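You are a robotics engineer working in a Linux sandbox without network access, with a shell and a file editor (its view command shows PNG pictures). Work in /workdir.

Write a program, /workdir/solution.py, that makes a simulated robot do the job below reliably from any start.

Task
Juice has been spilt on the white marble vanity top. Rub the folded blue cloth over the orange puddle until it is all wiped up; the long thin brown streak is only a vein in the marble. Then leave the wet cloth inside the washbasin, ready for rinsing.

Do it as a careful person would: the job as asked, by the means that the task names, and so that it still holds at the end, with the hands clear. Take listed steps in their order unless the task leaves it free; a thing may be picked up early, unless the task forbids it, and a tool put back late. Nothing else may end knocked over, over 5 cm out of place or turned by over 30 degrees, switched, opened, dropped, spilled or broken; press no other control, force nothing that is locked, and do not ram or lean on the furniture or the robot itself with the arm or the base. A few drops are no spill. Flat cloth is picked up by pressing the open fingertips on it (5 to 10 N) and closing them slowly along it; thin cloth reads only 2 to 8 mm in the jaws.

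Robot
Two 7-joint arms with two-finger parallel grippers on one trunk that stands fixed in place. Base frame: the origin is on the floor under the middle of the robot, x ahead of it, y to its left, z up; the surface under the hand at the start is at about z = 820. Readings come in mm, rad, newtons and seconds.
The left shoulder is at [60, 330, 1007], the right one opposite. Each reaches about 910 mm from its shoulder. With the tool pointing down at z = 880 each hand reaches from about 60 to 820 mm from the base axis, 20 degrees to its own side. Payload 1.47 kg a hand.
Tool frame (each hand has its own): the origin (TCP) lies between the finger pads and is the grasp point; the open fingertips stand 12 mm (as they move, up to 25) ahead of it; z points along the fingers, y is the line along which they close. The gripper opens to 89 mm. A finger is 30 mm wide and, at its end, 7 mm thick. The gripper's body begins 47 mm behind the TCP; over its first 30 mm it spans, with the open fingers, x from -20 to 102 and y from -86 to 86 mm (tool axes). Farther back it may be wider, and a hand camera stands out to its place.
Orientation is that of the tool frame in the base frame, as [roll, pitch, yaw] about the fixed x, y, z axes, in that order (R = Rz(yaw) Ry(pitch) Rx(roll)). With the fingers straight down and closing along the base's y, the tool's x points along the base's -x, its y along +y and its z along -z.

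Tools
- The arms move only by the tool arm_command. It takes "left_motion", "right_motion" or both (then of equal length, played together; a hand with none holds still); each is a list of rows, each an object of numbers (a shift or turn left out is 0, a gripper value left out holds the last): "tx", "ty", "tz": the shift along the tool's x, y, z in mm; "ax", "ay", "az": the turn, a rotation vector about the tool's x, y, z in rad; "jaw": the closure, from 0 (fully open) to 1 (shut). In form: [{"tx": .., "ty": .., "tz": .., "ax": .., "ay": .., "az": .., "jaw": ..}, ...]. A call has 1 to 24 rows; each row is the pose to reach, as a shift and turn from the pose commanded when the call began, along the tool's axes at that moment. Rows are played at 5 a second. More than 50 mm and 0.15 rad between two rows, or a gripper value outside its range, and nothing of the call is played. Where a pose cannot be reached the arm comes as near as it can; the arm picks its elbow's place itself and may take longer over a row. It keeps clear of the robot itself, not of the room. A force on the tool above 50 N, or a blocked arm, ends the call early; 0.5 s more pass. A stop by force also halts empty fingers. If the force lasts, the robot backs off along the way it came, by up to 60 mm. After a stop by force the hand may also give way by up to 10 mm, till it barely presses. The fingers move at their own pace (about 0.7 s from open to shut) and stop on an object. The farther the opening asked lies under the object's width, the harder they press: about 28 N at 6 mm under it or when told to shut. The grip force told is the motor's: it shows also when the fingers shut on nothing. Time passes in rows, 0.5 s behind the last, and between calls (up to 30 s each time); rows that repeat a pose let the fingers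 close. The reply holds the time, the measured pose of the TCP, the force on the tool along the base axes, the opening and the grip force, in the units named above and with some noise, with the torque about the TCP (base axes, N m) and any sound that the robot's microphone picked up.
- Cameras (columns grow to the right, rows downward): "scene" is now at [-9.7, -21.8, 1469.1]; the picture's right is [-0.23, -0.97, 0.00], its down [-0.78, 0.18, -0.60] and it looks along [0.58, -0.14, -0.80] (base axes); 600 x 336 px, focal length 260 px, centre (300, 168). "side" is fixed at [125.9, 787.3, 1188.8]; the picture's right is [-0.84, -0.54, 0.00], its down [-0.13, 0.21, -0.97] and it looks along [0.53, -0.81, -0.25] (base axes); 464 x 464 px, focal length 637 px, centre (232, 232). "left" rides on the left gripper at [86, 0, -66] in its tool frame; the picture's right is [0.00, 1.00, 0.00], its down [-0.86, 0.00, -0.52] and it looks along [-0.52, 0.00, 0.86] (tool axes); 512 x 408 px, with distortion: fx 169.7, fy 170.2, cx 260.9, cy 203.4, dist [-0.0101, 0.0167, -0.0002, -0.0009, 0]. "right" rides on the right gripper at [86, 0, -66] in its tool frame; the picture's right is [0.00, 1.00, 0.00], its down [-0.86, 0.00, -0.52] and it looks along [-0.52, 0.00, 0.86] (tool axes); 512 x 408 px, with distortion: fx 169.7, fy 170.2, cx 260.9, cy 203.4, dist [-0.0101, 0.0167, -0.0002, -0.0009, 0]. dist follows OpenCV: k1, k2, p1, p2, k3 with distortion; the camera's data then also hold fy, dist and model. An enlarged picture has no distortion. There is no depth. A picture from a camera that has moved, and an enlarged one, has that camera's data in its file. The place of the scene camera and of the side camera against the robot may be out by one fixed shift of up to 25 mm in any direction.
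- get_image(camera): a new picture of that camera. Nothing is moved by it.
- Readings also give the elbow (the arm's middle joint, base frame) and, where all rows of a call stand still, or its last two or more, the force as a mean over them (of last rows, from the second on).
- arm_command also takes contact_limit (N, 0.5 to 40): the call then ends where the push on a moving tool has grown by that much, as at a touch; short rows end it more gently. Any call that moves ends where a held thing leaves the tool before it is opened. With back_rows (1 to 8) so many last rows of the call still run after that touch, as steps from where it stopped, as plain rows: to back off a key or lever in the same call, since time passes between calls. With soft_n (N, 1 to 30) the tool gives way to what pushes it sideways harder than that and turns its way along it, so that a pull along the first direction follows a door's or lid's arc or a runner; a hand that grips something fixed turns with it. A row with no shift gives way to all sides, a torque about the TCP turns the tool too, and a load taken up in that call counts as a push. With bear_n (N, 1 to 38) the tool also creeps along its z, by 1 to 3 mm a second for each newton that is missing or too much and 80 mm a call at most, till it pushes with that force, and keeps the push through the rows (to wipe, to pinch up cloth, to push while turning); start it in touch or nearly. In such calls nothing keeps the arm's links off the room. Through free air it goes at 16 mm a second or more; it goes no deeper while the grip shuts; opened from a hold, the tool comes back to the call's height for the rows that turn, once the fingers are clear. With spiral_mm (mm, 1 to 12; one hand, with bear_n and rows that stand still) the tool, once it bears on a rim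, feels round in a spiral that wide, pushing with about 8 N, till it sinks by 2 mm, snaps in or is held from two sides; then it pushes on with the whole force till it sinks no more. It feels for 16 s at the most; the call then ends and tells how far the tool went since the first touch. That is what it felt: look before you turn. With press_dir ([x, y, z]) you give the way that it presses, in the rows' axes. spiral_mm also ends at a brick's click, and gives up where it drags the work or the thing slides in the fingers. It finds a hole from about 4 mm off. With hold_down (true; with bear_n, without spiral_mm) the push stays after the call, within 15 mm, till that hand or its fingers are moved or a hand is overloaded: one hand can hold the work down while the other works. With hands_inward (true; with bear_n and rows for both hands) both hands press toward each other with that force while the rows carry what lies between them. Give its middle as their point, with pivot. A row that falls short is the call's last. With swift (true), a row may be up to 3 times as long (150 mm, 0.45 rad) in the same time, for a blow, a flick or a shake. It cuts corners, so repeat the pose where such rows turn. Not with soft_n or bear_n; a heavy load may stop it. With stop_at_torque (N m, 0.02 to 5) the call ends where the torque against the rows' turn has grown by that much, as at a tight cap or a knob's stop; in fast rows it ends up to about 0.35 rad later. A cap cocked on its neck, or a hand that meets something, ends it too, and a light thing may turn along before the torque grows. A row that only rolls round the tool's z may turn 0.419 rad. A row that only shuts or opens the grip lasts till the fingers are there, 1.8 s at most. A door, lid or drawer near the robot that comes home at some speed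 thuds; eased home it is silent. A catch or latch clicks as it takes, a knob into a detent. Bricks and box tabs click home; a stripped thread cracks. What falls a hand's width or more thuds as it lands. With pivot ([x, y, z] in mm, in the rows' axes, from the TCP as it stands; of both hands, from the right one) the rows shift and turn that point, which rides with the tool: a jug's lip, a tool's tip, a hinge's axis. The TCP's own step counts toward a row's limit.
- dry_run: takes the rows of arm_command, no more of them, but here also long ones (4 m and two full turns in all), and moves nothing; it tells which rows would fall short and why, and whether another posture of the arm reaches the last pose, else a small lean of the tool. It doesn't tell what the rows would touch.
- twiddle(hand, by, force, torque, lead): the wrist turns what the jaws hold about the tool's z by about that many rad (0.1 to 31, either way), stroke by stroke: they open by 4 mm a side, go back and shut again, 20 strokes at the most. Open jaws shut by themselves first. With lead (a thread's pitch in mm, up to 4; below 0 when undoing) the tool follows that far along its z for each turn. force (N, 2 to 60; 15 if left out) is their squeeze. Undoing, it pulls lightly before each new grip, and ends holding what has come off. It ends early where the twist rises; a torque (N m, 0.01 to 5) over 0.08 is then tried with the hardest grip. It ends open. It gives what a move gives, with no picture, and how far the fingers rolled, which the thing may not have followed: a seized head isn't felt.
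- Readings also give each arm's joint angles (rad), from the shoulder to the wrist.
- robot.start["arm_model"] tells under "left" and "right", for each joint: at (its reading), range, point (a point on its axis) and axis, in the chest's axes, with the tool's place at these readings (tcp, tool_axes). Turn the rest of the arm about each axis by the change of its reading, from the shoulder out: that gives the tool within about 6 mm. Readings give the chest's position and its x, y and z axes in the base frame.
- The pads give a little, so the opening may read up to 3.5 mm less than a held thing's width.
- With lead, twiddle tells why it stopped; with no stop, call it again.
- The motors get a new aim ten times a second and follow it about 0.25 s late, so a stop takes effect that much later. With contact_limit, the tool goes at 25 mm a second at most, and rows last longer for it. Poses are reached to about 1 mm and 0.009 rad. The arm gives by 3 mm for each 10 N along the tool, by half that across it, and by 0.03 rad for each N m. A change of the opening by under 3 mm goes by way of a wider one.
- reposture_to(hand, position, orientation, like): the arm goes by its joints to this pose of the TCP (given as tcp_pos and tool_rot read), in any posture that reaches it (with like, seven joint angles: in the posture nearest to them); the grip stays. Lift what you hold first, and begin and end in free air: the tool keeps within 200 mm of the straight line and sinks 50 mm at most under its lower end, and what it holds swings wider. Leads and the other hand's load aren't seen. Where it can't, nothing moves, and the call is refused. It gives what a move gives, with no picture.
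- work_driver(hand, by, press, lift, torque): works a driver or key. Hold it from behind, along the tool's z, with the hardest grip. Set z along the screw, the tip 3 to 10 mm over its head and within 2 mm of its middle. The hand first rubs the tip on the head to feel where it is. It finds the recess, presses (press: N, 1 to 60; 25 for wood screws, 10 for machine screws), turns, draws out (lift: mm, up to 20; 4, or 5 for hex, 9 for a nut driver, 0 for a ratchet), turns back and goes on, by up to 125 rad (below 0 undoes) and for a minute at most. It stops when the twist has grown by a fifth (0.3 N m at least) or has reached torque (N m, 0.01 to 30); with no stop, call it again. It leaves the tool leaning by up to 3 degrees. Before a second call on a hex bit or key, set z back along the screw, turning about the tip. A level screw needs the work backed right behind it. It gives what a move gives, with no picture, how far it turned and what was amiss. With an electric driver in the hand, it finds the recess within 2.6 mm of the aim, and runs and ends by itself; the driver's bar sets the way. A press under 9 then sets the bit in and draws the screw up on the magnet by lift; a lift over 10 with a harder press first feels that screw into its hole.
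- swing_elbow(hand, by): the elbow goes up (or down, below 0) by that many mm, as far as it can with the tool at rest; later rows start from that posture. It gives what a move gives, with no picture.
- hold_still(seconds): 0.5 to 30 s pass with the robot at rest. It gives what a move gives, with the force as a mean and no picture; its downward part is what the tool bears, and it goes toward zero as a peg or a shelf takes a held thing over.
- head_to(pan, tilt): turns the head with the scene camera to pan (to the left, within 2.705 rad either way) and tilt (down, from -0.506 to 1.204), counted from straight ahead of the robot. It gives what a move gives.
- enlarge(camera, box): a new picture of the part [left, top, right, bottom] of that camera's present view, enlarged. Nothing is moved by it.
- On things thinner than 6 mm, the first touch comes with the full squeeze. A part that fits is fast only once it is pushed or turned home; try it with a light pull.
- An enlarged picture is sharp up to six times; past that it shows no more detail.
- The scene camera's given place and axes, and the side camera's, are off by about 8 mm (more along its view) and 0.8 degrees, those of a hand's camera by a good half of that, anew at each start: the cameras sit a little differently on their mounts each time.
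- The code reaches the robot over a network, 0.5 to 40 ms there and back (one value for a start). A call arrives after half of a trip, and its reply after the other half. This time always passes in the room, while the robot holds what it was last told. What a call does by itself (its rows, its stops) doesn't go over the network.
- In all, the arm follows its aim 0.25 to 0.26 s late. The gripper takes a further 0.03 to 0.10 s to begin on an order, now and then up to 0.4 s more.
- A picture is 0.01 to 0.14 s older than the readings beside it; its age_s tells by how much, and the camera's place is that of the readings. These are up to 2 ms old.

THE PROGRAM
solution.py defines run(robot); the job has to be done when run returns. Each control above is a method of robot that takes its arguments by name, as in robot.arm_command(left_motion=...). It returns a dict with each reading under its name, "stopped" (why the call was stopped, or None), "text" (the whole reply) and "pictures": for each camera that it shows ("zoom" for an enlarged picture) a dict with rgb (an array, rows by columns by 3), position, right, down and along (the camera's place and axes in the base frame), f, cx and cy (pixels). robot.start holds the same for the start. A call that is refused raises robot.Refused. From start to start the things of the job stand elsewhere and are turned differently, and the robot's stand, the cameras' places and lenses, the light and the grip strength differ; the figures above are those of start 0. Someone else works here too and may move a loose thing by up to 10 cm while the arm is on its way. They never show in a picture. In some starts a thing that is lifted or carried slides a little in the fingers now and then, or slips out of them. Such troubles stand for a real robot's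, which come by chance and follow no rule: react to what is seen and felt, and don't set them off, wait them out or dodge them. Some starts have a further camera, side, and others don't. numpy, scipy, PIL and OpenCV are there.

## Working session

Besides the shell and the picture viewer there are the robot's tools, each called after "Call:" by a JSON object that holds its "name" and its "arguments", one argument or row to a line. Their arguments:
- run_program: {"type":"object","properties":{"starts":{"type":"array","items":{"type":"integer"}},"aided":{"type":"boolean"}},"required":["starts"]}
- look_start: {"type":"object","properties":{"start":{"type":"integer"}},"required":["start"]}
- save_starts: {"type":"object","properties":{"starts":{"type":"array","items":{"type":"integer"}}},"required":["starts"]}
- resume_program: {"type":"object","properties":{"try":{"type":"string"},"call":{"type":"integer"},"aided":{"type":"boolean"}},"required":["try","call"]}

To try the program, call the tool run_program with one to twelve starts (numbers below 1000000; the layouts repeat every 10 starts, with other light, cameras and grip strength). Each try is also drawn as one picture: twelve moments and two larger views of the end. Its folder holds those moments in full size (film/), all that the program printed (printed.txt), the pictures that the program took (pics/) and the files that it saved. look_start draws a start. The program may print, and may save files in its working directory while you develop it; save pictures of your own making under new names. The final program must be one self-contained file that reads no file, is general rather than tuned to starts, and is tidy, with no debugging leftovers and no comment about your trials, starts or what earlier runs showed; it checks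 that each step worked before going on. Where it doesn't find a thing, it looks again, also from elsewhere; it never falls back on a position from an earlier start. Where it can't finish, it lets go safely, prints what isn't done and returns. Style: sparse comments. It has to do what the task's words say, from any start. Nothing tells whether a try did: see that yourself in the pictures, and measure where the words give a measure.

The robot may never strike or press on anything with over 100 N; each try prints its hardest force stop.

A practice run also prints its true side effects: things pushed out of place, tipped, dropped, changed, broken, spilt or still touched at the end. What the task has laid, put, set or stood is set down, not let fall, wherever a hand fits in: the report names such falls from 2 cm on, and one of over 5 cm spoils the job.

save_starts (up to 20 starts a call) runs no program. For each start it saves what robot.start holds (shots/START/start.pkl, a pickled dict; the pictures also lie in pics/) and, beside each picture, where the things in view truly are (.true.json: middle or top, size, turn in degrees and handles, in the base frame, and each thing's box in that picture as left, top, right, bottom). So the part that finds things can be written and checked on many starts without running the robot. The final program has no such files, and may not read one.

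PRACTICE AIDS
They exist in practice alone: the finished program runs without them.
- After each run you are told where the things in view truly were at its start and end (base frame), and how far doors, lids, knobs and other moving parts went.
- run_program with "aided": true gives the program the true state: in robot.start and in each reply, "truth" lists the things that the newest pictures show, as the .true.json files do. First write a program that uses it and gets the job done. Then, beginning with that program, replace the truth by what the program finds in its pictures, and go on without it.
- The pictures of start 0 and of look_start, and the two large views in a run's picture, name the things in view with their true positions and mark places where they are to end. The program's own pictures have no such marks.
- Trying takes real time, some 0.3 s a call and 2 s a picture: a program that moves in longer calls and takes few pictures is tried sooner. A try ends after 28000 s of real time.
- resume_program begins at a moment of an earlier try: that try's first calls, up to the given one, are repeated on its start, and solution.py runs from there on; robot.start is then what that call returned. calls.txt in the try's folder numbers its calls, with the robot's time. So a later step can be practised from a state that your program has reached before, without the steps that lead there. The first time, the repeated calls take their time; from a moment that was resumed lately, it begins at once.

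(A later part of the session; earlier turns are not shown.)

View /workdir/my/sheet_scene_0.png

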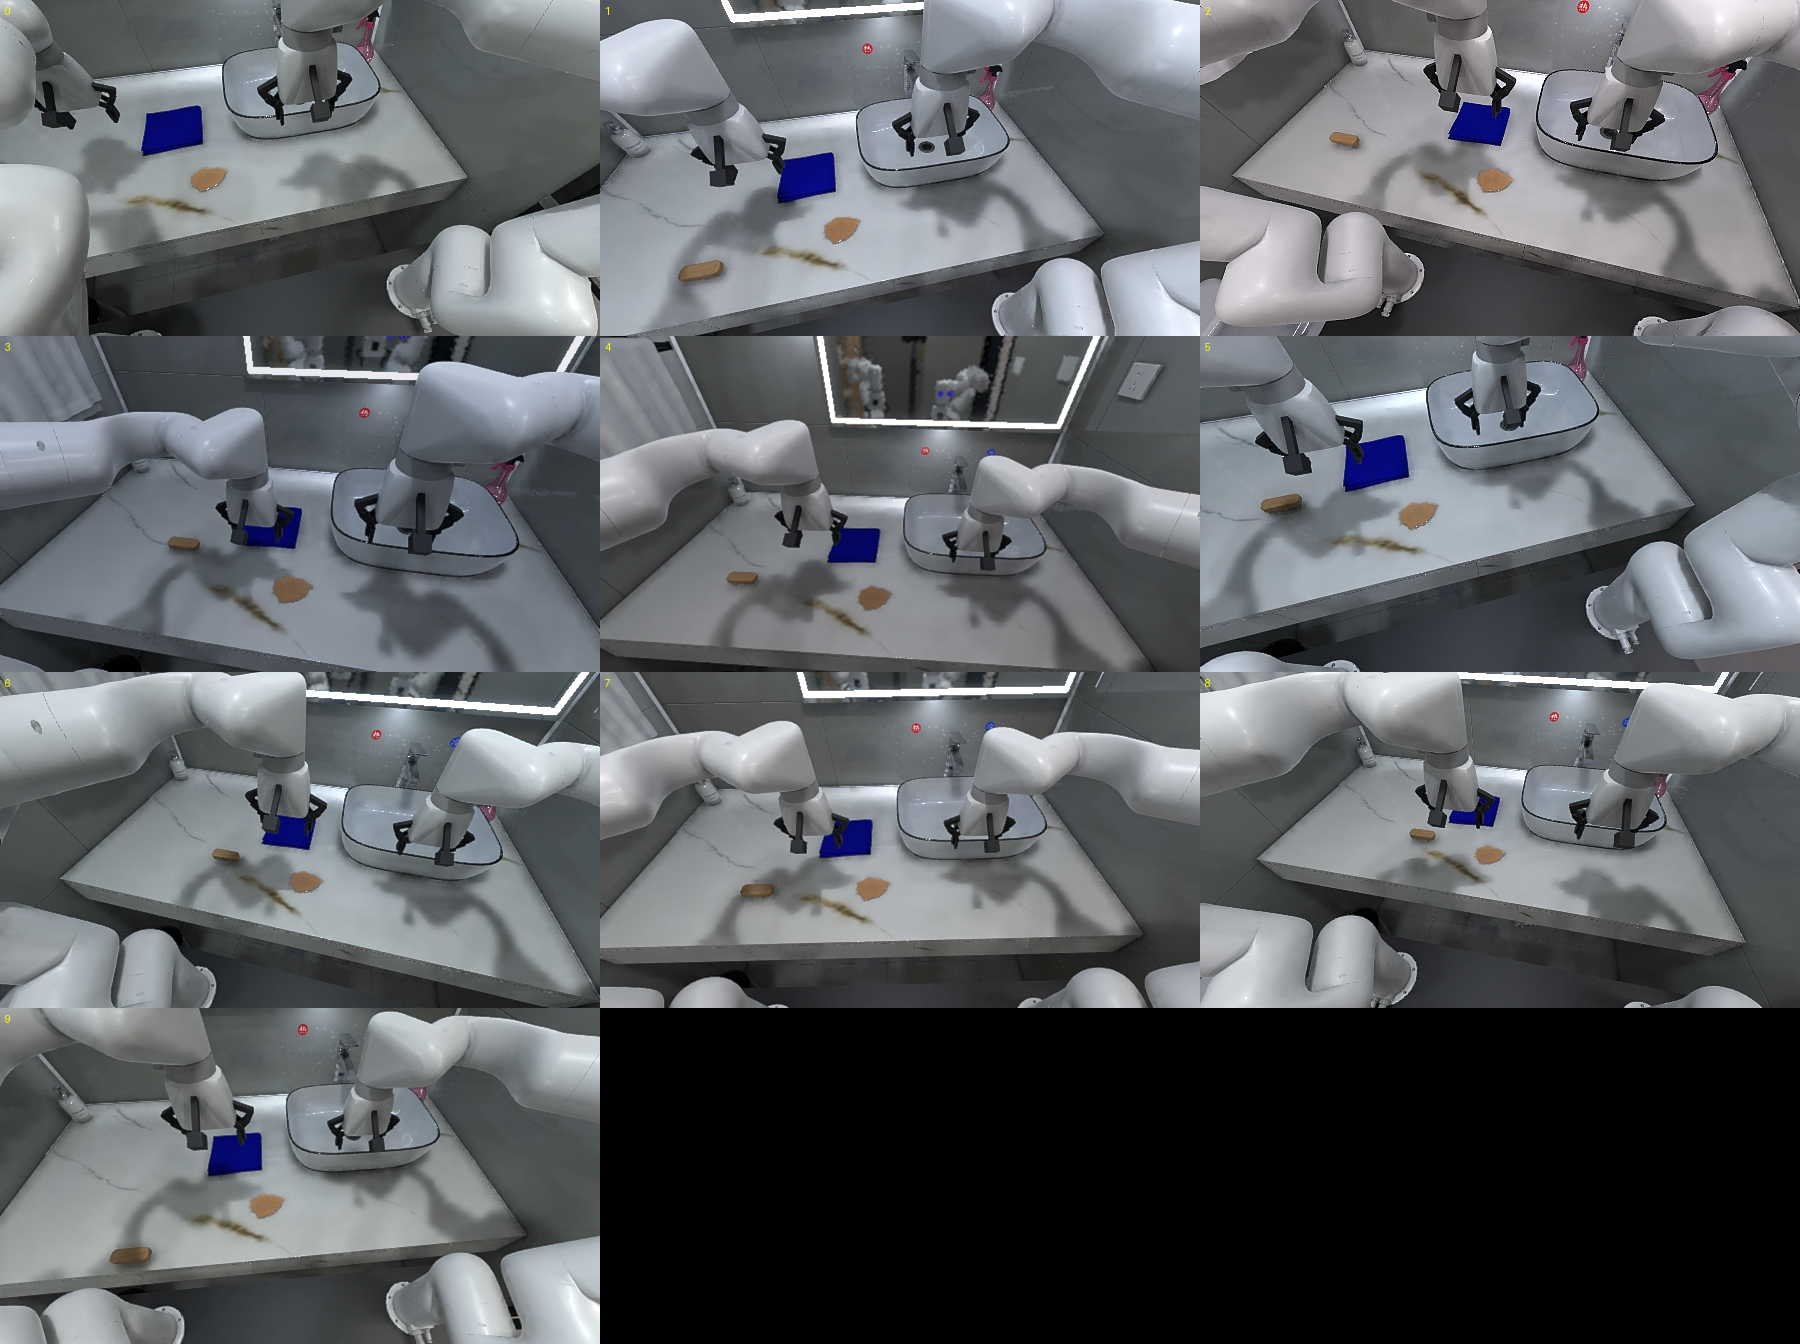

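View /workdir/my/sheet_left_0.png

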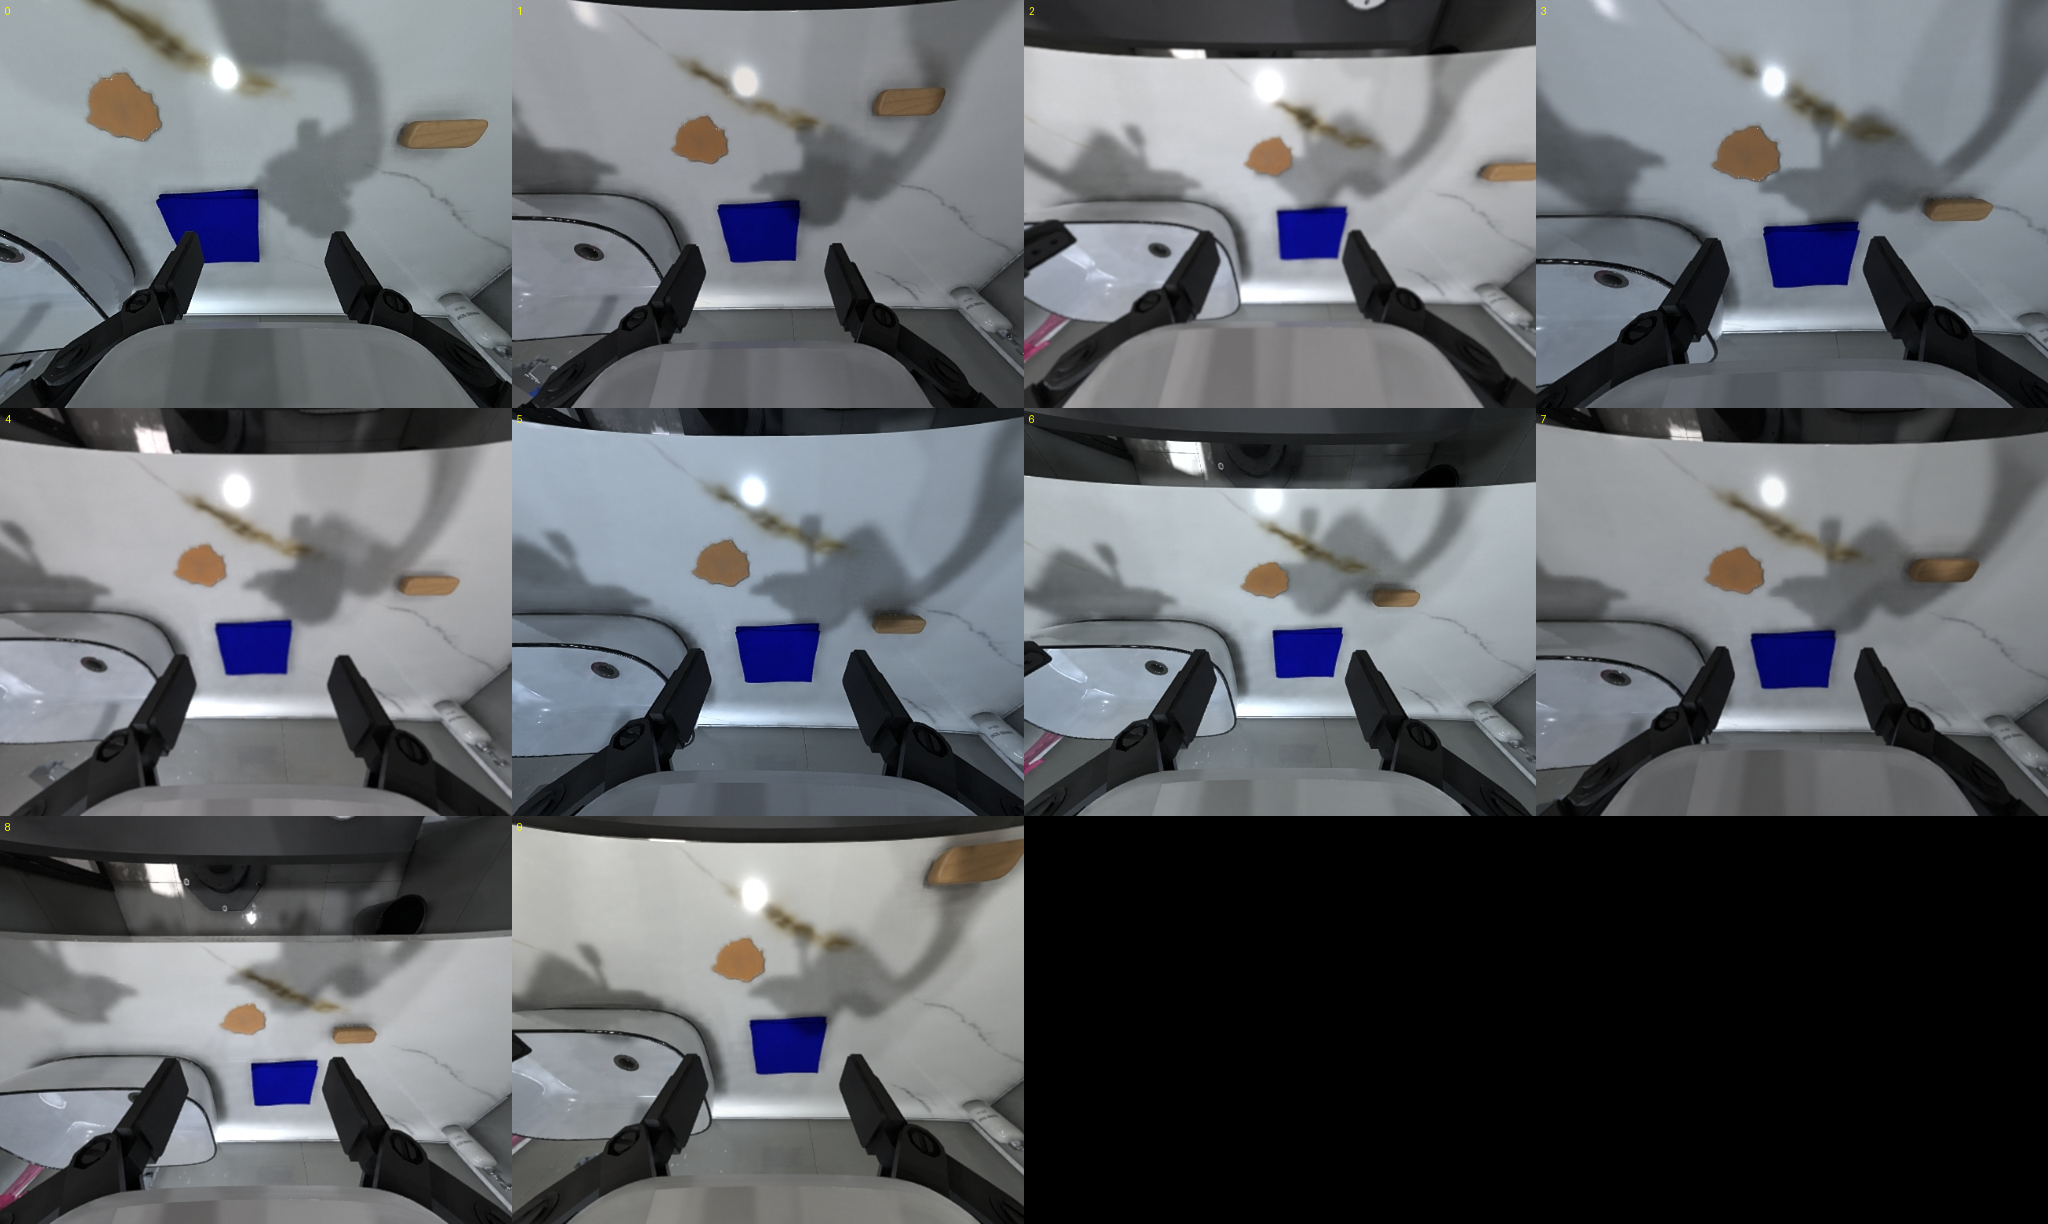

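View /workdir/my/sheet_right_0.png

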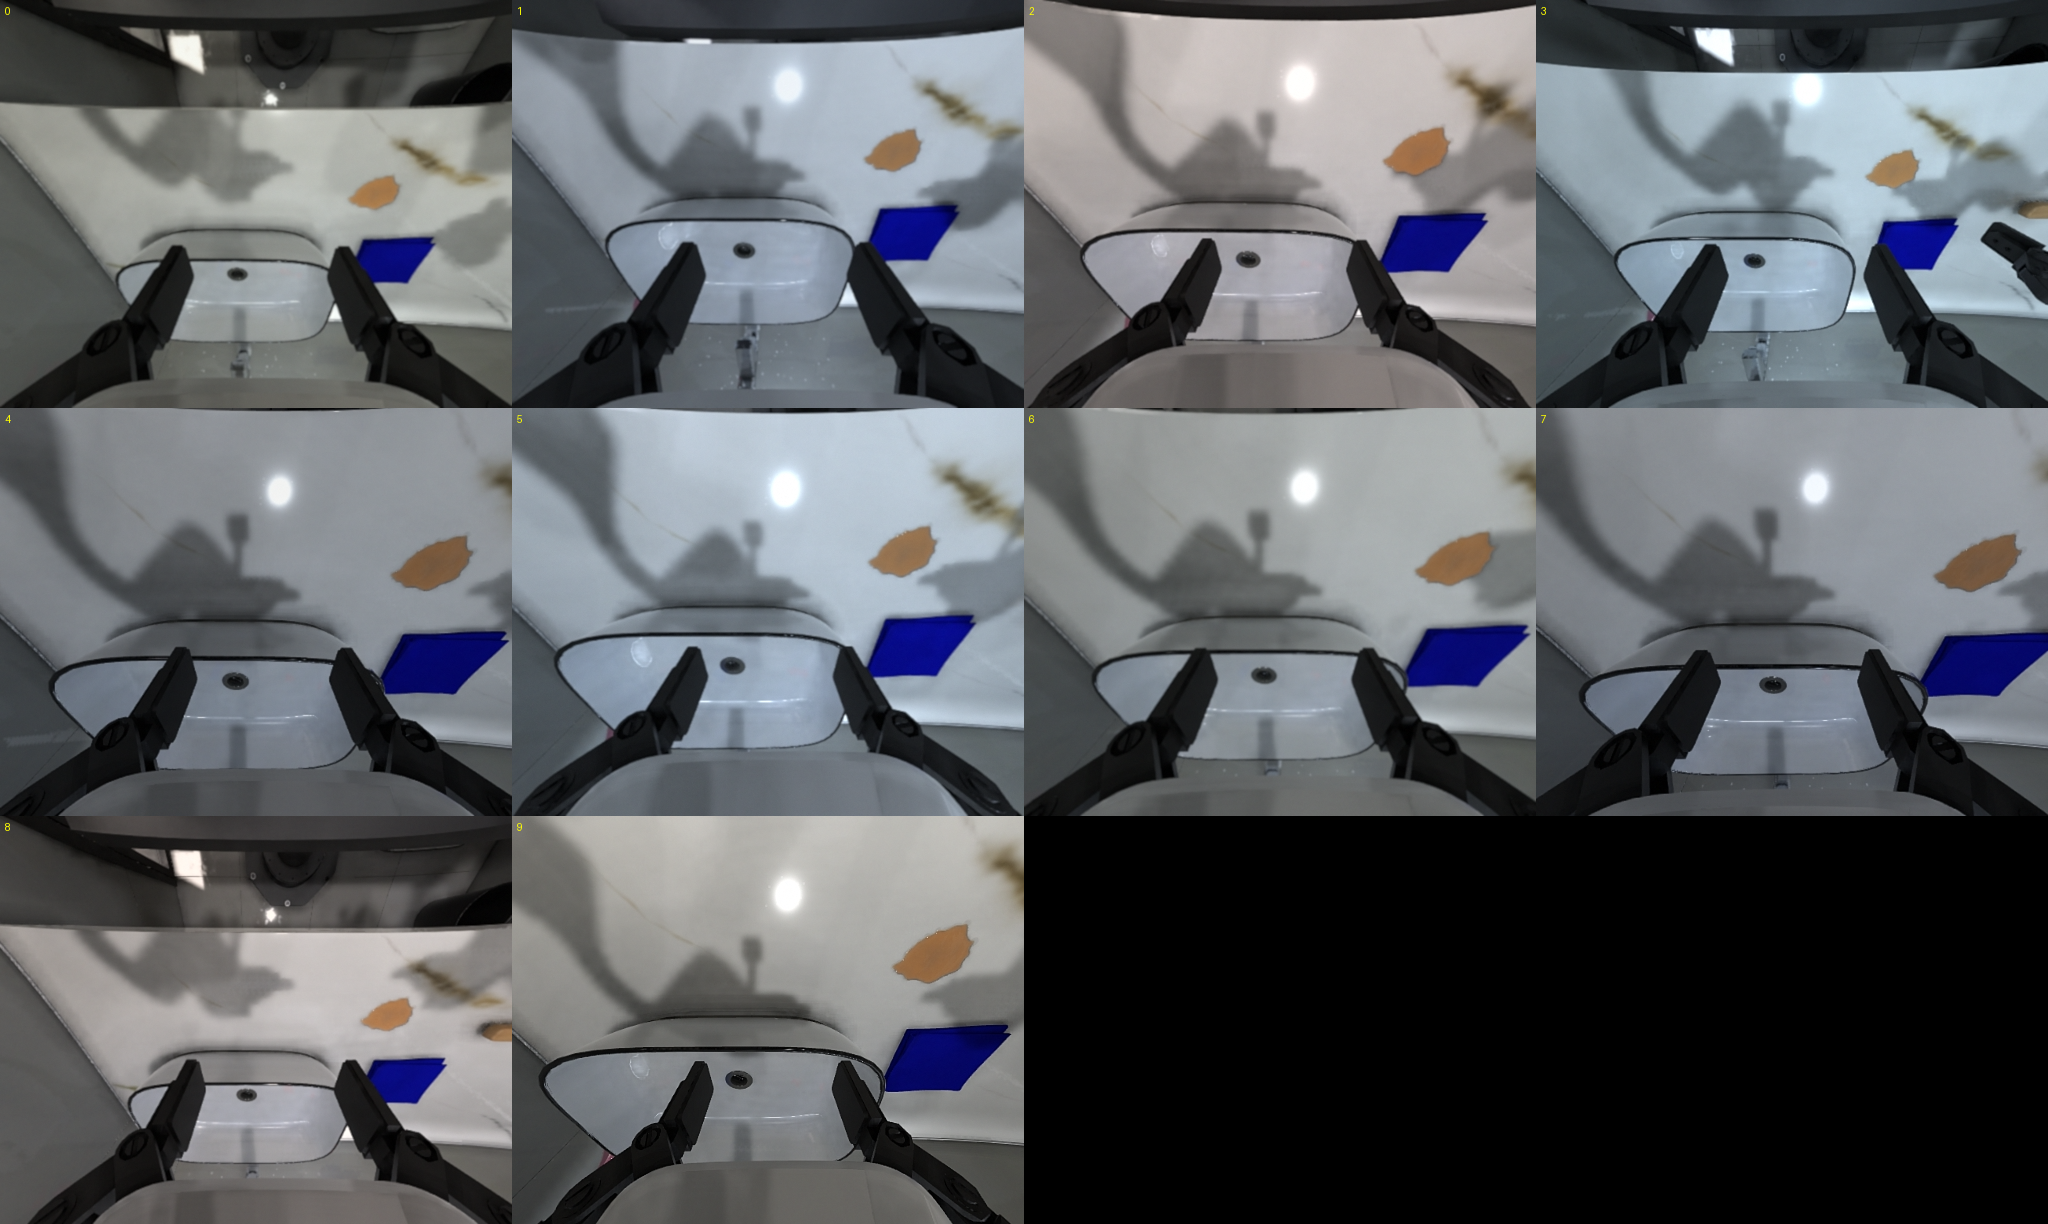

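```bash
cd /workdir; cat > geo.py <<'E'
import pickle, numpy as np, cv2
def ray(p,uv):
    uv=np.asarray(uv,float).reshape(-1,2)
    K=np.array([[p['f'],0,p['cx']],[0,p.get('fy',p['f']),p['cy']],[0,0,1]])
    if 'dist' in p:
        n=cv2.undistortPointsIter(uv[:,None],K,np.array(p['dist'],float),None,None,(3,50,1e-6))[:,0]
    else: n=(uv-[p['cx'],p['cy']])/p['f']
    return n[:,:1]*p['right']+n[:,1:]*p['down']+p['along']
def plane(p,uv,z):
    d=ray(p,uv); return p['position']+d*((z-p['position'][2])/d[:,2:])
if __name__=='__main__':
  for i in range(20):
    s=pickle.load(open(f'shots/{i}/start.pkl','rb'))
    print(i,[(c,p['f'],p.get('model'),p.get('dist'),p['rgb'].shape[:2]) for c,p in s['pictures'].items()])
    for c in ['left','right','scene']:
        p=s['pictures'][c]; im=p['rgb'].astype(float)
        m=((im[...,0]-im[...,2])/(im[...,0]+im[...,2]+10)>0.2)&(im[...,0]>70)
        n,l,st,ce=cv2.connectedComponentsWithStats(m.astype(np.uint8))
        for k in range(1,n):
            if st[k,4]<200: continue
            v,u=np.nonzero(l==k); P=plane(p,np.c_[u,v],820)
            if i<4: print('   ',c,P.mean(0).round(),P.min(0).round(),P.max(0).round(),np.median(im[l==k],0))
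E
python geo.py; python -c "import cv2,scipy;print(cv2.__version__,scipy.__version__)"
```

```text
0 [('scene', 259.5, None, None, (336, 600)), ('right', 169.7, 'radial', array([-0.0101,  0.0167, -0.0002, -0.0009,  0.    ]), (408, 512)), ('left', 169.7, 'radial', array([-0.0101,  0.0167, -0.0002, -0.0009,  0.    ]), (408, 512)), ('side', 637.4, None, None, (464, 464))]
    left [469. 157. 820.] [431. 102. 820.] [510. 203. 820.] [142. 107.  72.]
    left [505. 631. 820.] [487. 574. 820.] [524. 686. 820.] [129. 107.  76.]
    right [474. 156. 820.] [434. 101. 820.] [513. 204. 820.] [164. 121.  76.]
    scene [487. 150. 820.] [446.  99. 820.] [525. 194. 820.] [149. 116.  82.]
1 [('scene', 236.8, None, None, (336, 600)), ('right', 169.7, 'radial', array([-0.0101,  0.0167, -0.0002, -0.0009,  0.    ]), (408, 512)), ('left', 169.7, 'radial', array([-0.0101,  0.0167, -0.0002, -0.0009,  0.    ]), (408, 512)), ('side', 490.1, None, None, (464, 464))]
    left [319. 453. 820.] [302. 400. 820.] [338. 504. 820.] [112.  89.  64.]
    left [380.  95. 820.] [341.  39. 820.] [420. 140. 820.] [128.  92.  61.]
    right [367. 110. 820.] [327.  55. 820.] [406. 156. 820.] [148. 113.  79.]
    scene [359.  91. 820.] [320.  39. 820.] [397. 136. 820.] [151. 115.  84.]
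    scene [309. 461. 820.] [290. 410. 820.] [328. 512. 820.] [134. 108.  79.]
2 [('scene', 247.5, None, None, (336, 600)), ('right', 169.7, 'radial', array([-0.0101,  0.0167, -0.0002, -0.0009,  0.    ]), (408, 512)), ('left', 169.7, 'radial', array([-0.0101,  0.0167, -0.0002, -0.0009,  0.    ]), (408, 512)), ('side', 489.3, None, None, (464, 464))]
    left [368. 146. 820.] [330.  94. 820.] [405. 190. 820.] [156. 115.  82.]
    left [404. 682. 820.] [386. 629. 820.] [422. 739. 820.] [155. 124.  88.]
    right [291. 211. 820.] [268. 162. 820.] [312. 248. 820.] [91. 76. 54.]
    right [374. 147. 820.] [333.  90. 820.] [415. 194. 820.] [161. 112.  73.]
    scene [440. 693. 820.] [418. 637. 820.] [463. 747. 820.] [144. 111.  79.]
    scene [391. 138. 820.] [350.  86. 820.] [430. 184. 820.] [159. 117.  84.]
3 [('scene', 269.8, None, None, (336, 600)), ('right', 169.7, 'radial', array([-0.0101,  0.0167, -0.0002, -0.0009,  0.    ]), (408, 512)), ('left', 169.7, 'radial', array([-0.0101,  0.0167, -0.0002, -0.0009,  0.    ]), (408, 512)), ('side', 473.0, None, None, (464, 464))]
    left [416.  96. 820.] [376.  39. 820.] [457. 143. 820.] [121.  91.  63.]
    left [522. 482. 820.] [501. 426. 820.] [542. 534. 820.] [109.   90.   66.5]
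    right [421. 103. 820.] [382.  49. 820.] [461. 148. 820.] [160. 128.  88.]
    scene [410. 110. 820.] [372.  59. 820.] [447. 154. 820.] [115.  89.  67.]
4 [('scene', 222.5, None, None, (336, 600)), ('right', 169.7, 'radial', array([-0.0101,  0.0167, -0.0002, -0.0009,  0.    ]), (408, 512)), ('left', 169.7, 'radial', array([-0.0101,  0.0167, -0.0002, -0.0009,  0.    ]), (408, 512)), ('side', 561.8, None, None, (464, 464))]
5 [('scene', 267.9, None, None, (336, 600)), ('right', 169.7, 'radial', array([-0.0101,  0.0167, -0.0002, -0.0009,  0.    ]), (408, 512)), ('left', 169.7, 'radial', array([-0.0101,  0.0167, -0.0002, -0.0009,  0.    ]), (408, 512)), ('side', 474.2, None, None, (464, 464))]
6 [('scene', 228.6, None, None, (336, 600)), ('right', 169.7, 'radial', array([-0.0101,  0.0167, -0.0002, -0.0009,  0.    ]), (408, 512)), ('left', 169.7, 'radial', array([-0.0101,  0.0167, -0.0002, -0.0009,  0.    ]), (408, 512)), ('side', 509.0, None, None, (464, 464))]
7 [('scene', 240.1, None, None, (336, 600)), ('right', 169.7, 'radial', array([-0.0101,  0.0167, -0.0002, -0.0009,  0.    ]), (408, 512)), ('left', 169.7, 'radial', array([-0.0101,  0.0167, -0.0002, -0.0009,  0.    ]), (408, 512)), ('side', 490.6, None, None, (464, 464))]
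8 [('scene', 224.5, None, None, (336, 600)), ('right', 169.7, 'radial', array([-0.0101,  0.0167, -0.0002, -0.0009,  0.    ]), (408, 512)), ('left', 169.7, 'radial', array([-0.0101,  0.0167, -0.0002, -0.0009,  0.    ]), (408, 512)), ('side', 489.2, None, None, (464, 464))]
9 [('scene', 230.7, None, None, (336, 600)), ('right', 169.7, 'radial', array([-0.0101,  0.0167, -0.0002, -0.0009,  0.    ]), (408, 512)), ('left', 169.7, 'radial', array([-0.0101,  0.0167, -0.0002, -0.0009,  0.    ]), (408, 512)), ('side', 637.4, None, None, (464, 464))]
10 [('scene', 271.9, None, None, (336, 600)), ('right', 169.7, 'radial', array([-0.0101,  0.0167, -0.0002, -0.0009,  0.    ]), (408, 512)), ('left', 169.7, 'radial', array([-0.0101,  0.0167, -0.0002, -0.0009,  0.    ]), (408, 512)), ('side', 539.4, None, None, (464, 464))]
11 [('scene', 256.7, None, None, (336, 600)), ('right', 169.7, 'radial', array([-0.0101,  0.0167, -0.0002, -0.0009,  0.    ]), (408, 512)), ('left', 169.7, 'radial', array([-0.0101,  0.0167, -0.0002, -0.0009,  0.    ]), (408, 512)), ('side', 482.6, None, None, (464, 464))]
12 [('scene', 240.4, None, None, (336, 600)), ('right', 169.7, 'radial', array([-0.0101,  0.0167, -0.0002, -0.0009,  0.    ]), (408, 512)), ('left', 169.7, 'radial', array([-0.0101,  0.0167, -0.0002, -0.0009,  0.    ]), (408, 512)), ('side', 500.8, None, None, (464, 464))]
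13 [('scene', 252.9, None, None, (336, 600)), ('right', 169.7, 'radial', array([-0.0101,  0.0167, -0.0002, -0.0009,  0.    ]), (408, 512)), ('left', 169.7, 'radial', array([-0.0101,  0.0167, -0.0002, -0.0009,  0.    ]), (408, 512)), ('side', 496.7, None, None, (464, 464))]
14 [('scene', 226.2, None, None, (336, 600)), ('right', 169.7, 'radial', array([-0.0101,  0.0167, -0.0002, -0.0009,  0.    ]), (408, 512)), ('left', 169.7, 'radial', array([-0.0101,  0.0167, -0.0002, -0.0009,  0.    ]), (408, 512)), ('side', 485.1, None, None, (464, 464))]
15 [('scene', 207.2, None, None, (336, 600)), ('right', 169.7, 'radial', array([-0.0101,  0.0167, -0.0002, -0.0009,  0.    ]), (408, 512)), ('left', 169.7, 'radial', array([-0.0101,  0.0167, -0.0002, -0.0009,  0.    ]), (408, 512)), ('side', 473.3, None, None, (464, 464))]
16 [('scene', 225.3, None, None, (336, 600)), ('right', 169.7, 'radial', array([-0.0101,  0.0167, -0.0002, -0.0009,  0.    ]), (408, 512)), ('left', 169.7, 'radial', array([-0.0101,  0.0167, -0.0002, -0.0009,  0.    ]), (408, 512)), ('side', 473.6, None, None, (464, 464))]
17 [('scene', 235.4, None, None, (336, 600)), ('right', 169.7, 'radial', array([-0.0101,  0.0167, -0.0002, -0.0009,  0.    ]), (408, 512)), ('left', 169.7, 'radial', array([-0.0101,  0.0167, -0.0002, -0.0009,  0.    ]), (408, 512)), ('side', 461.7, None, None, (464, 464))]
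18 [('scene', 214.4, None, None, (336, 600)), ('right', 169.7, 'radial', array([-0.0101,  0.0167, -0.0002, -0.0009,  0.    ]), (408, 512)), ('left', 169.7, 'radial', array([-0.0101,  0.0167, -0.0002, -0.0009,  0.    ]), (408, 512)), ('side', 483.0, None, None, (464, 464))]
19 [('scene', 220.7, None, None, (336, 600)), ('right', 169.7, 'radial', array([-0.0101,  0.0167, -0.0002, -0.0009,  0.    ]), (408, 512)), ('left', 169.7, 'radial', array([-0.0101,  0.0167, -0.0002, -0.0009,  0.    ]), (408, 512)), ('side', 471.1, None, None, (464, 464))]
4.12.0 1.16.1
```

```bash
cd /workdir; cat > solution.py <<'E'
import numpy as np, pickle
from scipy.spatial.transform import Rotation as Rot
def run(robot):
    s=robot.start
    print(s.get('truth'))
    print([m for m in dir(robot) if not m.startswith('_')])
    def dry(hand,pos,R):
        R0=Rot.from_euler('xyz',s[hand+'_tool_rot']); p0=np.array(s[hand+'_tcp_pos'])
        t=R0.inv().apply(np.array(pos)-p0); a=(R0.inv()*R).as_rotvec()
        row=dict(zip(['tx','ty','tz','ax','ay','az'],map(float,[*t,*a])))
        r=robot.dry_run(**{hand+'_motion':[row]})
        print(hand,pos,{k:v for k,v in r.items() if k!='pictures'})
    D=Rot.from_euler('xyz',[np.pi,0,np.pi])
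    dry('left',[695,254,840],D)
    dry('left',[740,-190,900],D)
    dry('right',[740,-190,1050],D)
    dry('right',[695,254,840],D)
    r=robot.head_to(pan=0,tilt=0.7); print(r.keys(), r['pictures'].keys())
    R0=Rot.from_euler('xyz',s['right_tool_rot'])
    rows=[dict(ty=-30.*k) for k in range(1,9)]
    r=robot.arm_command(right_motion=rows); print(r['text'], r['pictures'].keys())
    r=robot.get_image(camera='scene'); print(r.keys())
    r=robot.enlarge(camera='scene',box=[280,60,480,230])
    print({k:v for k,v in r['pictures']['zoom'].items() if k!='rgb'},r['pictures']['zoom']['rgb'].shape)
    r=robot.enlarge(camera='scene',box=[170,150,290,270])
    r=robot.enlarge(camera='side',box=[0,280,240,464])
    r=robot.enlarge(camera='left',box=[70,50,180,160])
E
```

```text
(no output)
```

Call:
{"name": "run_program", "arguments": {
  "starts": [0],
  "aided": true
}}

```text
start 0: the program ran to its end; ended at 3 s after 11 calls; force stops 0; side effects: none; picture: runs/002_start0/film.png
truly, at the start (base frame, mm): microfibre cloth middle [695.0, 254.0, 827.0]; basin bowl top [740.0, -190.0, 838.0], turned -90.0 degrees; nail brush middle [500.0, 611.0, 837.0], turned -90.0 degrees; middle vanity drawer middle [417.0, 260.0, 733.0], slid to 0.0 (shut 0.0, open 300.0); right vanity drawer middle [416.0, -279.0, 732.0], slid to 0.0 (shut 0.0, open 300.0)
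truly, at the end (base frame, mm): microfibre cloth middle [695.0, 254.0, 827.0]; basin bowl top [740.0, -190.0, 838.0], turned -90.0 degrees; nail brush middle [500.0, 611.0, 837.0], turned -90.0 degrees; middle vanity drawer middle [417.0, 260.0, 733.0], slid to 0.0 (shut 0.0, open 300.0); right vanity drawer middle [416.0, -279.0, 732.0], slid to 0.0 (shut 0.0, open 300.0)
truly, parts that move: middle vanity drawer slides from 0 (shut) to 300 (open) mm: 0 at the start, 0 to 0 on the way, 0 at the end; right vanity drawer slides from 0 (shut) to 300 (open) mm: 0 at the start, 0 to 0 on the way, 0 at the end
hand would fall short': 'row 1 (row 1: the arm is stretched; short by 183.0 mm and 0.0 rad; no clear posture reaches the last pose from here)', 'truth': [{'name': 'microfibre cloth', 'centre': [695.0, 254.0, 827.0], 'corners': [[786.0, 165.0, 829.0], [787.0, 348.0, 830.0], [599.0, 346.0, 822.0], [608.0, 161.0, 822.0]], 'top_z': 844.0}, {'name': 'basin bowl', 'top': [740.0, -190.0, 838.0], 'size': [260.0, 180.0], 'yaw': -90.0}, {'name': 'nail brush', 'centre': [500.0, 611.0, 837.0], 'size': [95.0, 36.0, 34.0], 'yaw': -90.0, 'tilt': 0, 'foot_top_z': [820.0, 854.0]}, {'name': 'middle vanity drawer', 'centre': [417.0, 260.0, 733.0], 'handles': [[307.0, 260.0, 694.0]], 'moves': 'slides', 'axis': [-1.0, 0.0, 0.0], 'now': 0.0, 'shut_open': [0.0, 300.0]}, {'name': 'right vanity drawer', 'centre': [416.0, -279.0, 732.0], 'handles': [[307.0, -279.0, 694.0]], 'moves': 'slides', 'axis': [-1.0, 0.0, 0.0], 'now': 0.0, 'shut_open': [0.0, 300.0]}]}
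dict_keys(['stopped', 'text', 'clock', 'left_tcp_pos', 'left_tool_rot', 'left_force', 'left_moment', 'left_finger_gap', 'left_grasp_force', 'left_joint angles', 'left_elbow', 'right_tcp_pos', 'right_tool_rot', 'right_force', 'right_moment', 'right_finger_gap', 'right_grasp_force', 'right_joint angles', 'right_elbow', 'chest position', 'chest axes', 'head pan, tilt', 'truth', 'pictures']) dict_keys([])
clock: 3.4
left_tcp_pos: [544.8, 354.1, 1033.3]
left_tool_rot: [3.141, 0.002, 3.14]
left_force: [-0.2, 0.2, 0.2]
left_moment: [-0.05, 0.01, -0.02]
left_finger_gap: 88.6
left_grasp_force: 0.0
left_joint angles: [-1.803, -0.475, 1.485, 1.803, 0.482, 1.401, 2.724]
left_elbow: [141.5, 214.5, 1269.8]
right_tcp_pos: [373.8, -356.7, 1111.3]
right_tool_rot: [3.138, 0.0, -3.141]
right_force: [0.8, 0.7, 0.0]
right_moment: [-0.04, -0.05, 0.02]
right_finger_gap: 88.6
right_grasp_force: 0.0
right_joint angles: [0.761, -0.679, -0.55, 2.105, -0.332, 1.634, -2.848]
right_elbow: [-28.5, -451.3, 1262.6]
right joints allow a turn about the tool's z of: [6.283, -1.222]
chest position: [-0.0, 0.2, 1007.1]
chest axes: [[1.0, 0.0, 0.0], [0.0, 1.0, -0.0001], [0.0, 0.0001, 1.0]]
head pan, tilt: [0.0, 0.7] dict_keys([])
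dict_keys(['stopped', 'text', 'taken', 'truth', 'pictures'])
{'position': array([ 1.0000e+01, -1.0000e-01,  1.4933e+03]), 'right': array([-7.e-04, -1.e+00,  0.e+00]), 'down': array([-6.442e-01,  4.000e-04, -7.649e-01]), 'along': array([ 7.649e-01, -5.000e-04, -6.442e-01]), 'f': 512.8, 'cx': 141.9, 'cy': 213.5, 'age_s': 0.017} (336, 600, 3)
```

```bash
cd /workdir; ls -R runs/002_start0; cat runs/002_start0/calls.txt | cut -c1-250; cut -c1-420 runs/002_start0/printed.txt | sed -n 2,7p; python -c "
from PIL import Image; import glob
fs=sorted(glob.glob('runs/002_start0/pics/*.png')); print(fs)
ims=[Image.open(f) for f in fs[-5:]]
sh=Image.new('RGB',(1800,900))
for k,i in enumerate(ims): sh.paste(i,((k%3)*600,(k//3)*400))
sh.save('my/a.png')"
```

```text
runs/002_start0:
calls.txt
film
film.png
pics
printed.txt
solution.py

runs/002_start0/film:
00_0s.png
01_0s.png
02_0s.png
03_3s.png
04_3s.png
05_3s.png
06_3s.png
07_3s.png
08_3s.png
09_3s.png
10_3s.png
11_3s.png

runs/002_start0/pics:
000_left.json
000_left.png
000_right.json
000_right.png
000_scene.json
000_scene.png
000_side.json
000_side.png
007_scene.json
007_scene.png
008_zoom.json
008_zoom.png
009_zoom.json
009_zoom.png
010_zoom.json
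010_zoom.png
011_zoom.json
011_zoom.png
1 0.1 s dry_run
2 0.1 s dry_run
3 0.1 s dry_run
4 0.1 s dry_run
5 1.3 s head_to
6 3.4 s arm_command
7 3.4 s get_image
8 3.4 s enlarge
9 3.4 s enlarge
10 3.4 s enlarge
11 3.4 s enlarge
['Refused', 'start']
left [695, 254, 840] {'stopped': None, 'text': 'every row is in reach', 'every row is in reach': '', 'truth': [{'name': 'microfibre cloth', 'centre': [695.0, 254.0, 827.0], 'corners': [[786.0, 165.0, 829.0], [787.0, 348.0, 830.0], [599.0, 346.0, 822.0], [608.0, 161.0, 822.0]], 'top_z': 844.0}, {'name': 'basin bowl', 'top': [740.0, -190.0, 838.0], 'size': [260.0, 180.0], 'yaw': -90.0}, {'name': 'nail brush', 'centre':
left [740, -190, 900] {'stopped': None, 'text': 'left hand would fall short: row 1 (row 1: joint 7 at its end (1 is at the shoulder); short by 277.0 mm and 0.0 rad; no clear posture reaches the last pose from here)', 'left hand would fall short': 'row 1 (row 1: joint 7 at its end (1 is at the shoulder); short by 277.0 mm and 0.0 rad; no clear posture reaches the last pose from here)', 'truth': [{'name': 'microfibre c
right [740, -190, 1050] {'stopped': None, 'text': 'right hand would fall short: row 1 (row 1: the arm is stretched; short by 45.0 mm and 0.0 rad; no clear posture reaches the last pose from here; it does with the tool turned by [0.367, -0.367, 0.0] rad about the base axes)', 'right hand would fall short': 'row 1 (row 1: the arm is stretched; short by 45.0 mm and 0.0 rad; no clear posture reaches the last pose from he
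right [695, 254, 840] {'stopped': None, 'text': 'right hand would fall short: row 1 (row 1: the arm is stretched; short by 183.0 mm and 0.0 rad; no clear posture reaches the last pose from here)', 'right hand would fall short': 'row 1 (row 1: the arm is stretched; short by 183.0 mm and 0.0 rad; no clear posture reaches the last pose from here)', 'truth': [{'name': 'microfibre cloth', 'centre': [695.0, 254.0, 827.0], 
dict_keys(['stopped', 'text', 'clock', 'left_tcp_pos', 'left_tool_rot', 'left_force', 'left_moment', 'left_finger_gap', 'left_grasp_force', 'left_joint angles', 'left_elbow', 'right_tcp_pos', 'right_tool_rot', 'right_force', 'right_moment', 'right_finger_gap', 'right_grasp_force', 'right_joint angles', 'right_elbow', 'chest position', 'chest axes', 'head pan, tilt', 'truth', 'pictures']) dict_keys([])
['runs/002_start0/pics/000_left.png', 'runs/002_start0/pics/000_right.png', 'runs/002_start0/pics/000_scene.png', 'runs/002_start0/pics/000_side.png', 'runs/002_start0/pics/007_scene.png', 'runs/002_start0/pics/008_zoom.png', 'runs/002_start0/pics/009_zoom.png', 'runs/002_start0/pics/010_zoom.png', 'runs/002_start0/pics/011_zoom.png']
```

View /workdir/my/a.png

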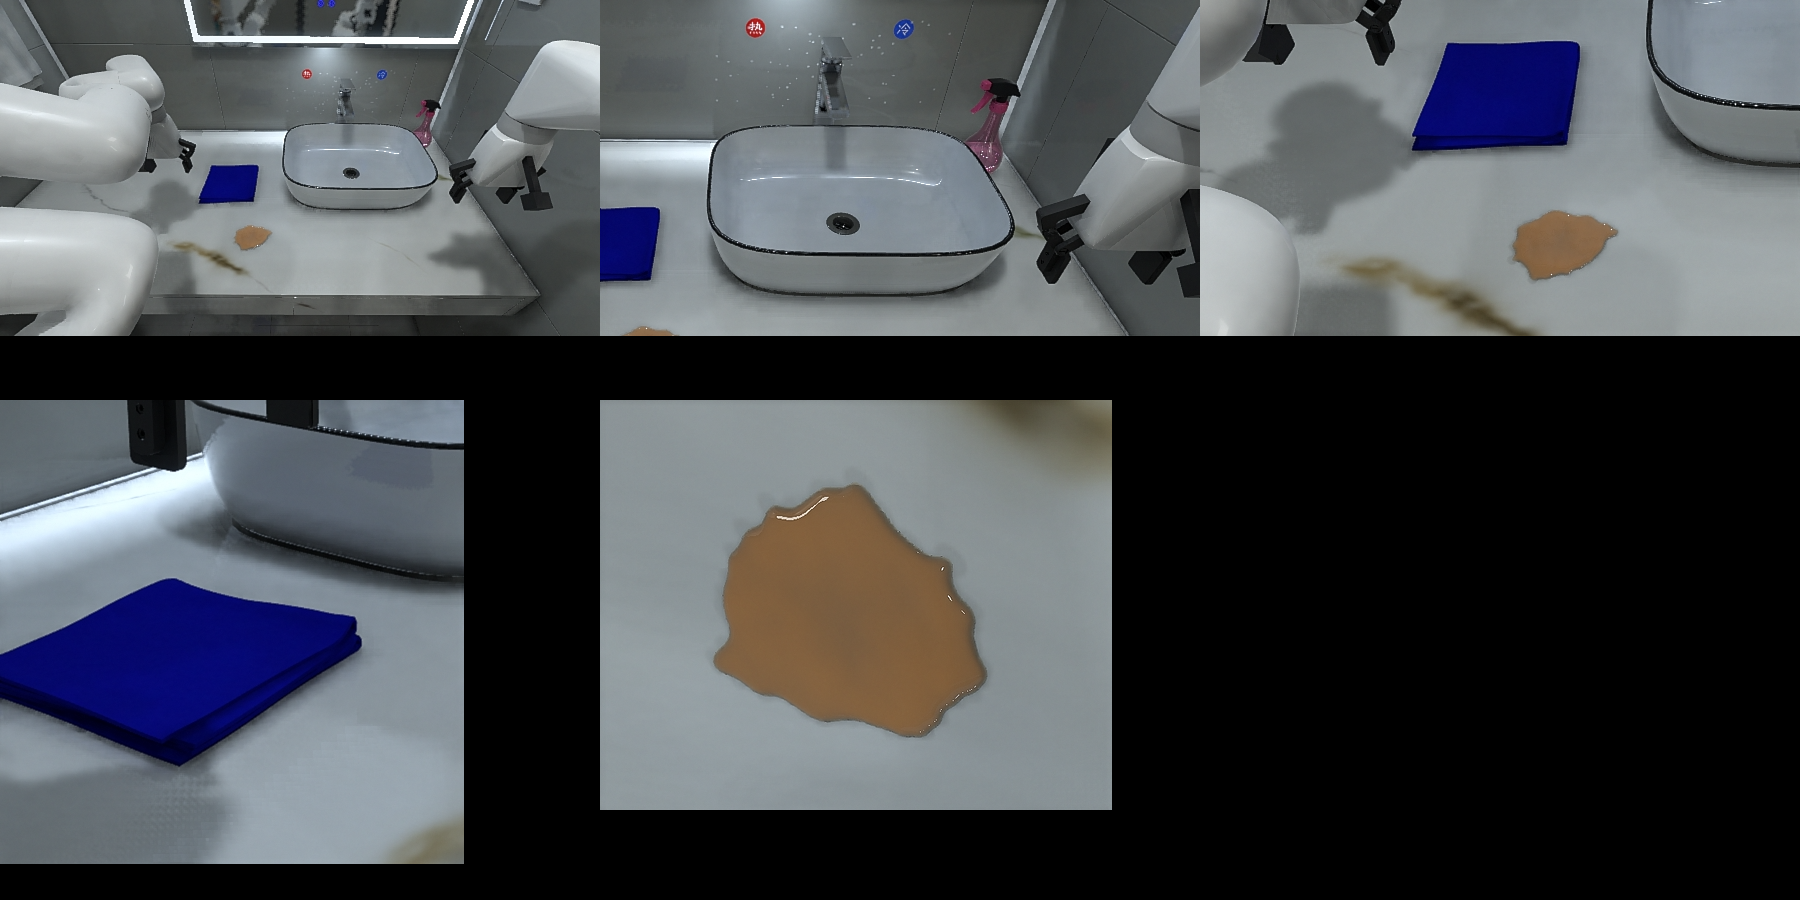

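```bash
cd /workdir; cat > lib.py <<'E'
import numpy as np, cv2
from scipy.spatial.transform import Rotation as Rot, Slerp
DOWN=Rot.from_euler('xyz',[np.pi,0,np.pi])
def down(yaw=0.): return Rot.from_euler('z',yaw)*DOWN
class Bot:
    def __init__(s,robot): s.r=robot; s.st=dict(robot.start)
    def call(s,name,**k):
        r=getattr(s.r,name)(**k); s.st.update(r); return r
    def pos(s,h): return np.array(s.st[h+'_tcp_pos'],float)
    def rot(s,h): return Rot.from_euler('xyz',s.st[h+'_tool_rot'])
    def show(s,h,tag):
        st=s.st; c=[t for t in st.get('truth',[]) if 'cloth' in t['name']]
        print(tag,st['clock'],st[h+'_tcp_pos'],st[h+'_tool_rot'],'F',st[h+'_force'],'gap',st[h+'_finger_gap'],st[h+'_grasp_force'],'stop',st['stopped'],{k:v for k,v in c[0].items() if k!='name'} if c else '')
    def rows(s,h,poses,jaw=None):
        p0,R0=s.pos(h),s.rot(h); out=[]
        for p,R in poses:
            t=R0.inv().apply(p-p0); a=(R0.inv()*R).as_rotvec()
            row=dict(zip(['tx','ty','tz','ax','ay','az'],map(float,[*t,*a])))
            if jaw is not None: row['jaw']=jaw
            out.append(row)
        return out
    def move(s,h,p,R=None,step=35,jaw=None,**k):
        p=np.array(p,float); R=s.rot(h) if R is None else R
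        while True:
            p0,R0=s.pos(h),s.rot(h); rv=(R0.inv()*R).as_rotvec()
            n=max(1,int(np.ceil(max(np.linalg.norm(p-p0)/step,np.linalg.norm(rv)/0.12))))
            ps=[(p0+(p-p0)*i/n,R0*Rot.from_rotvec(rv*i/n)) for i in range(1,min(n,24)+1)]
            r=s.call('arm_command',**{h+'_motion':s.rows(h,ps,jaw)},**k)
            if n<=24 or r['stopped']: return r
    def slide(s,h,pts,step=20,**k):
        R0=s.rot(h); p0=s.pos(h)[:2]; cur=p0; L=[]
        for q in pts:
            q=np.array(q,float); n=max(1,int(np.ceil(np.linalg.norm(q-cur)/step)))
            L+=[cur+(q-cur)*i/n for i in range(1,n+1)]; cur=q
        for i in range(0,len(L),24):
            p0=s.pos(h); R0=s.rot(h)
            r=s.call('arm_command',**{h+'_motion':s.rows(h,[(np.r_[q,p0[2]],R0) for q in L[i:i+24]])},**k)
            s.show(h,'slide')
        return r
E
cat > exp.py <<'E'
def run(robot):
    b=Bot(robot); h='left'
    b.call('head_to',pan=0.15,tilt=0.85)
    b.move('right',[350,-330,1080])
    b.move(h,[690,254,900],down()); b.show(h,'above')
    r=b.move(h,[690,254,820],step=5,contact_limit=4); b.show(h,'touch'); print(r['text'],r['pictures'].keys())
    r=b.call('arm_command',left_motion=[{}]*6,bear_n=8); b.show(h,'bear')
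    r=b.call('arm_command',left_motion=[dict(jaw=(i+1)/15) for i in range(15)]+[{}]*3,bear_n=8); b.show(h,'pinch'); print(r['text'])
    b.call('enlarge',camera='side',box=[0,200,264,464]); b.call('get_image',camera='left')
    b.move(h,b.pos(h)+[0,0,40],step=10); b.show(h,'lift')
    b.call('enlarge',camera='side',box=[0,200,264,464]); b.call('get_image',camera='left')
    b.move(h,b.pos(h)+[0,0,100],step=15); b.show(h,'lift')
    b.call('get_image',camera='side'); b.call('get_image',camera='left'); b.call('get_image',camera='scene')
    b.move(h,[470,153,b.pos(h)[2]],step=25); b.show(h,'over')
    b.call('get_image',camera='side')
    b.move(h,[470,153,880],step=15); 
    r=b.move(h,[470,153,820],step=5,contact_limit=5); b.show(h,'touch')
    b.call('get_image',camera='side')
    b.slide(h,[[470,100],[470,205],[470,153]],bear_n=8)
    b.call('get_image',camera='side')
    b.move(h,b.pos(h)+[0,0,150],step=20); b.show(h,'lift')
    b.move(h,b.pos(h)+[150,100,0],step=25); b.show(h,'away')
    b.call('get_image',camera='side'); b.call('get_image',camera='left'); b.call('get_image',camera='scene')
E
cat lib.py exp.py > solution.py
cat > mont.py <<'E'
import sys,glob
from PIL import Image, ImageDraw
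d=sys.argv[1]; pat=sys.argv[2] if len(sys.argv)>2 else '*'; sc=float(sys.argv[3]) if len(sys.argv)>3 else 0.75
fs=[f for p in pat.split(',') for f in glob.glob(f'{d}/pics/{p}.png') if '/000_' not in f or p.startswith('000')]
fs=sorted(set(fs)); ims=[Image.open(f).convert('RGB') for f in fs]
ims=[i.resize((int(i.width*sc),int(i.height*sc)),Image.LANCZOS) for i in ims]
W=1600;x=y=0;rh=0;pos=[]
for i in ims:
    if x+i.width>W: x=0;y+=rh;rh=0
    pos.append((x,y));x+=i.width;rh=max(rh,i.height)
sh=Image.new('RGB',(W,y+rh))
for f,i,p in zip(fs,ims,pos):
    ImageDraw.Draw(i).text((3,3),f.split('/')[-1],fill=(255,255,0)); sh.paste(i,p)
sh.save('my/a.png'); print(len(fs),sh.size)
E
```

```text
(no output)
```

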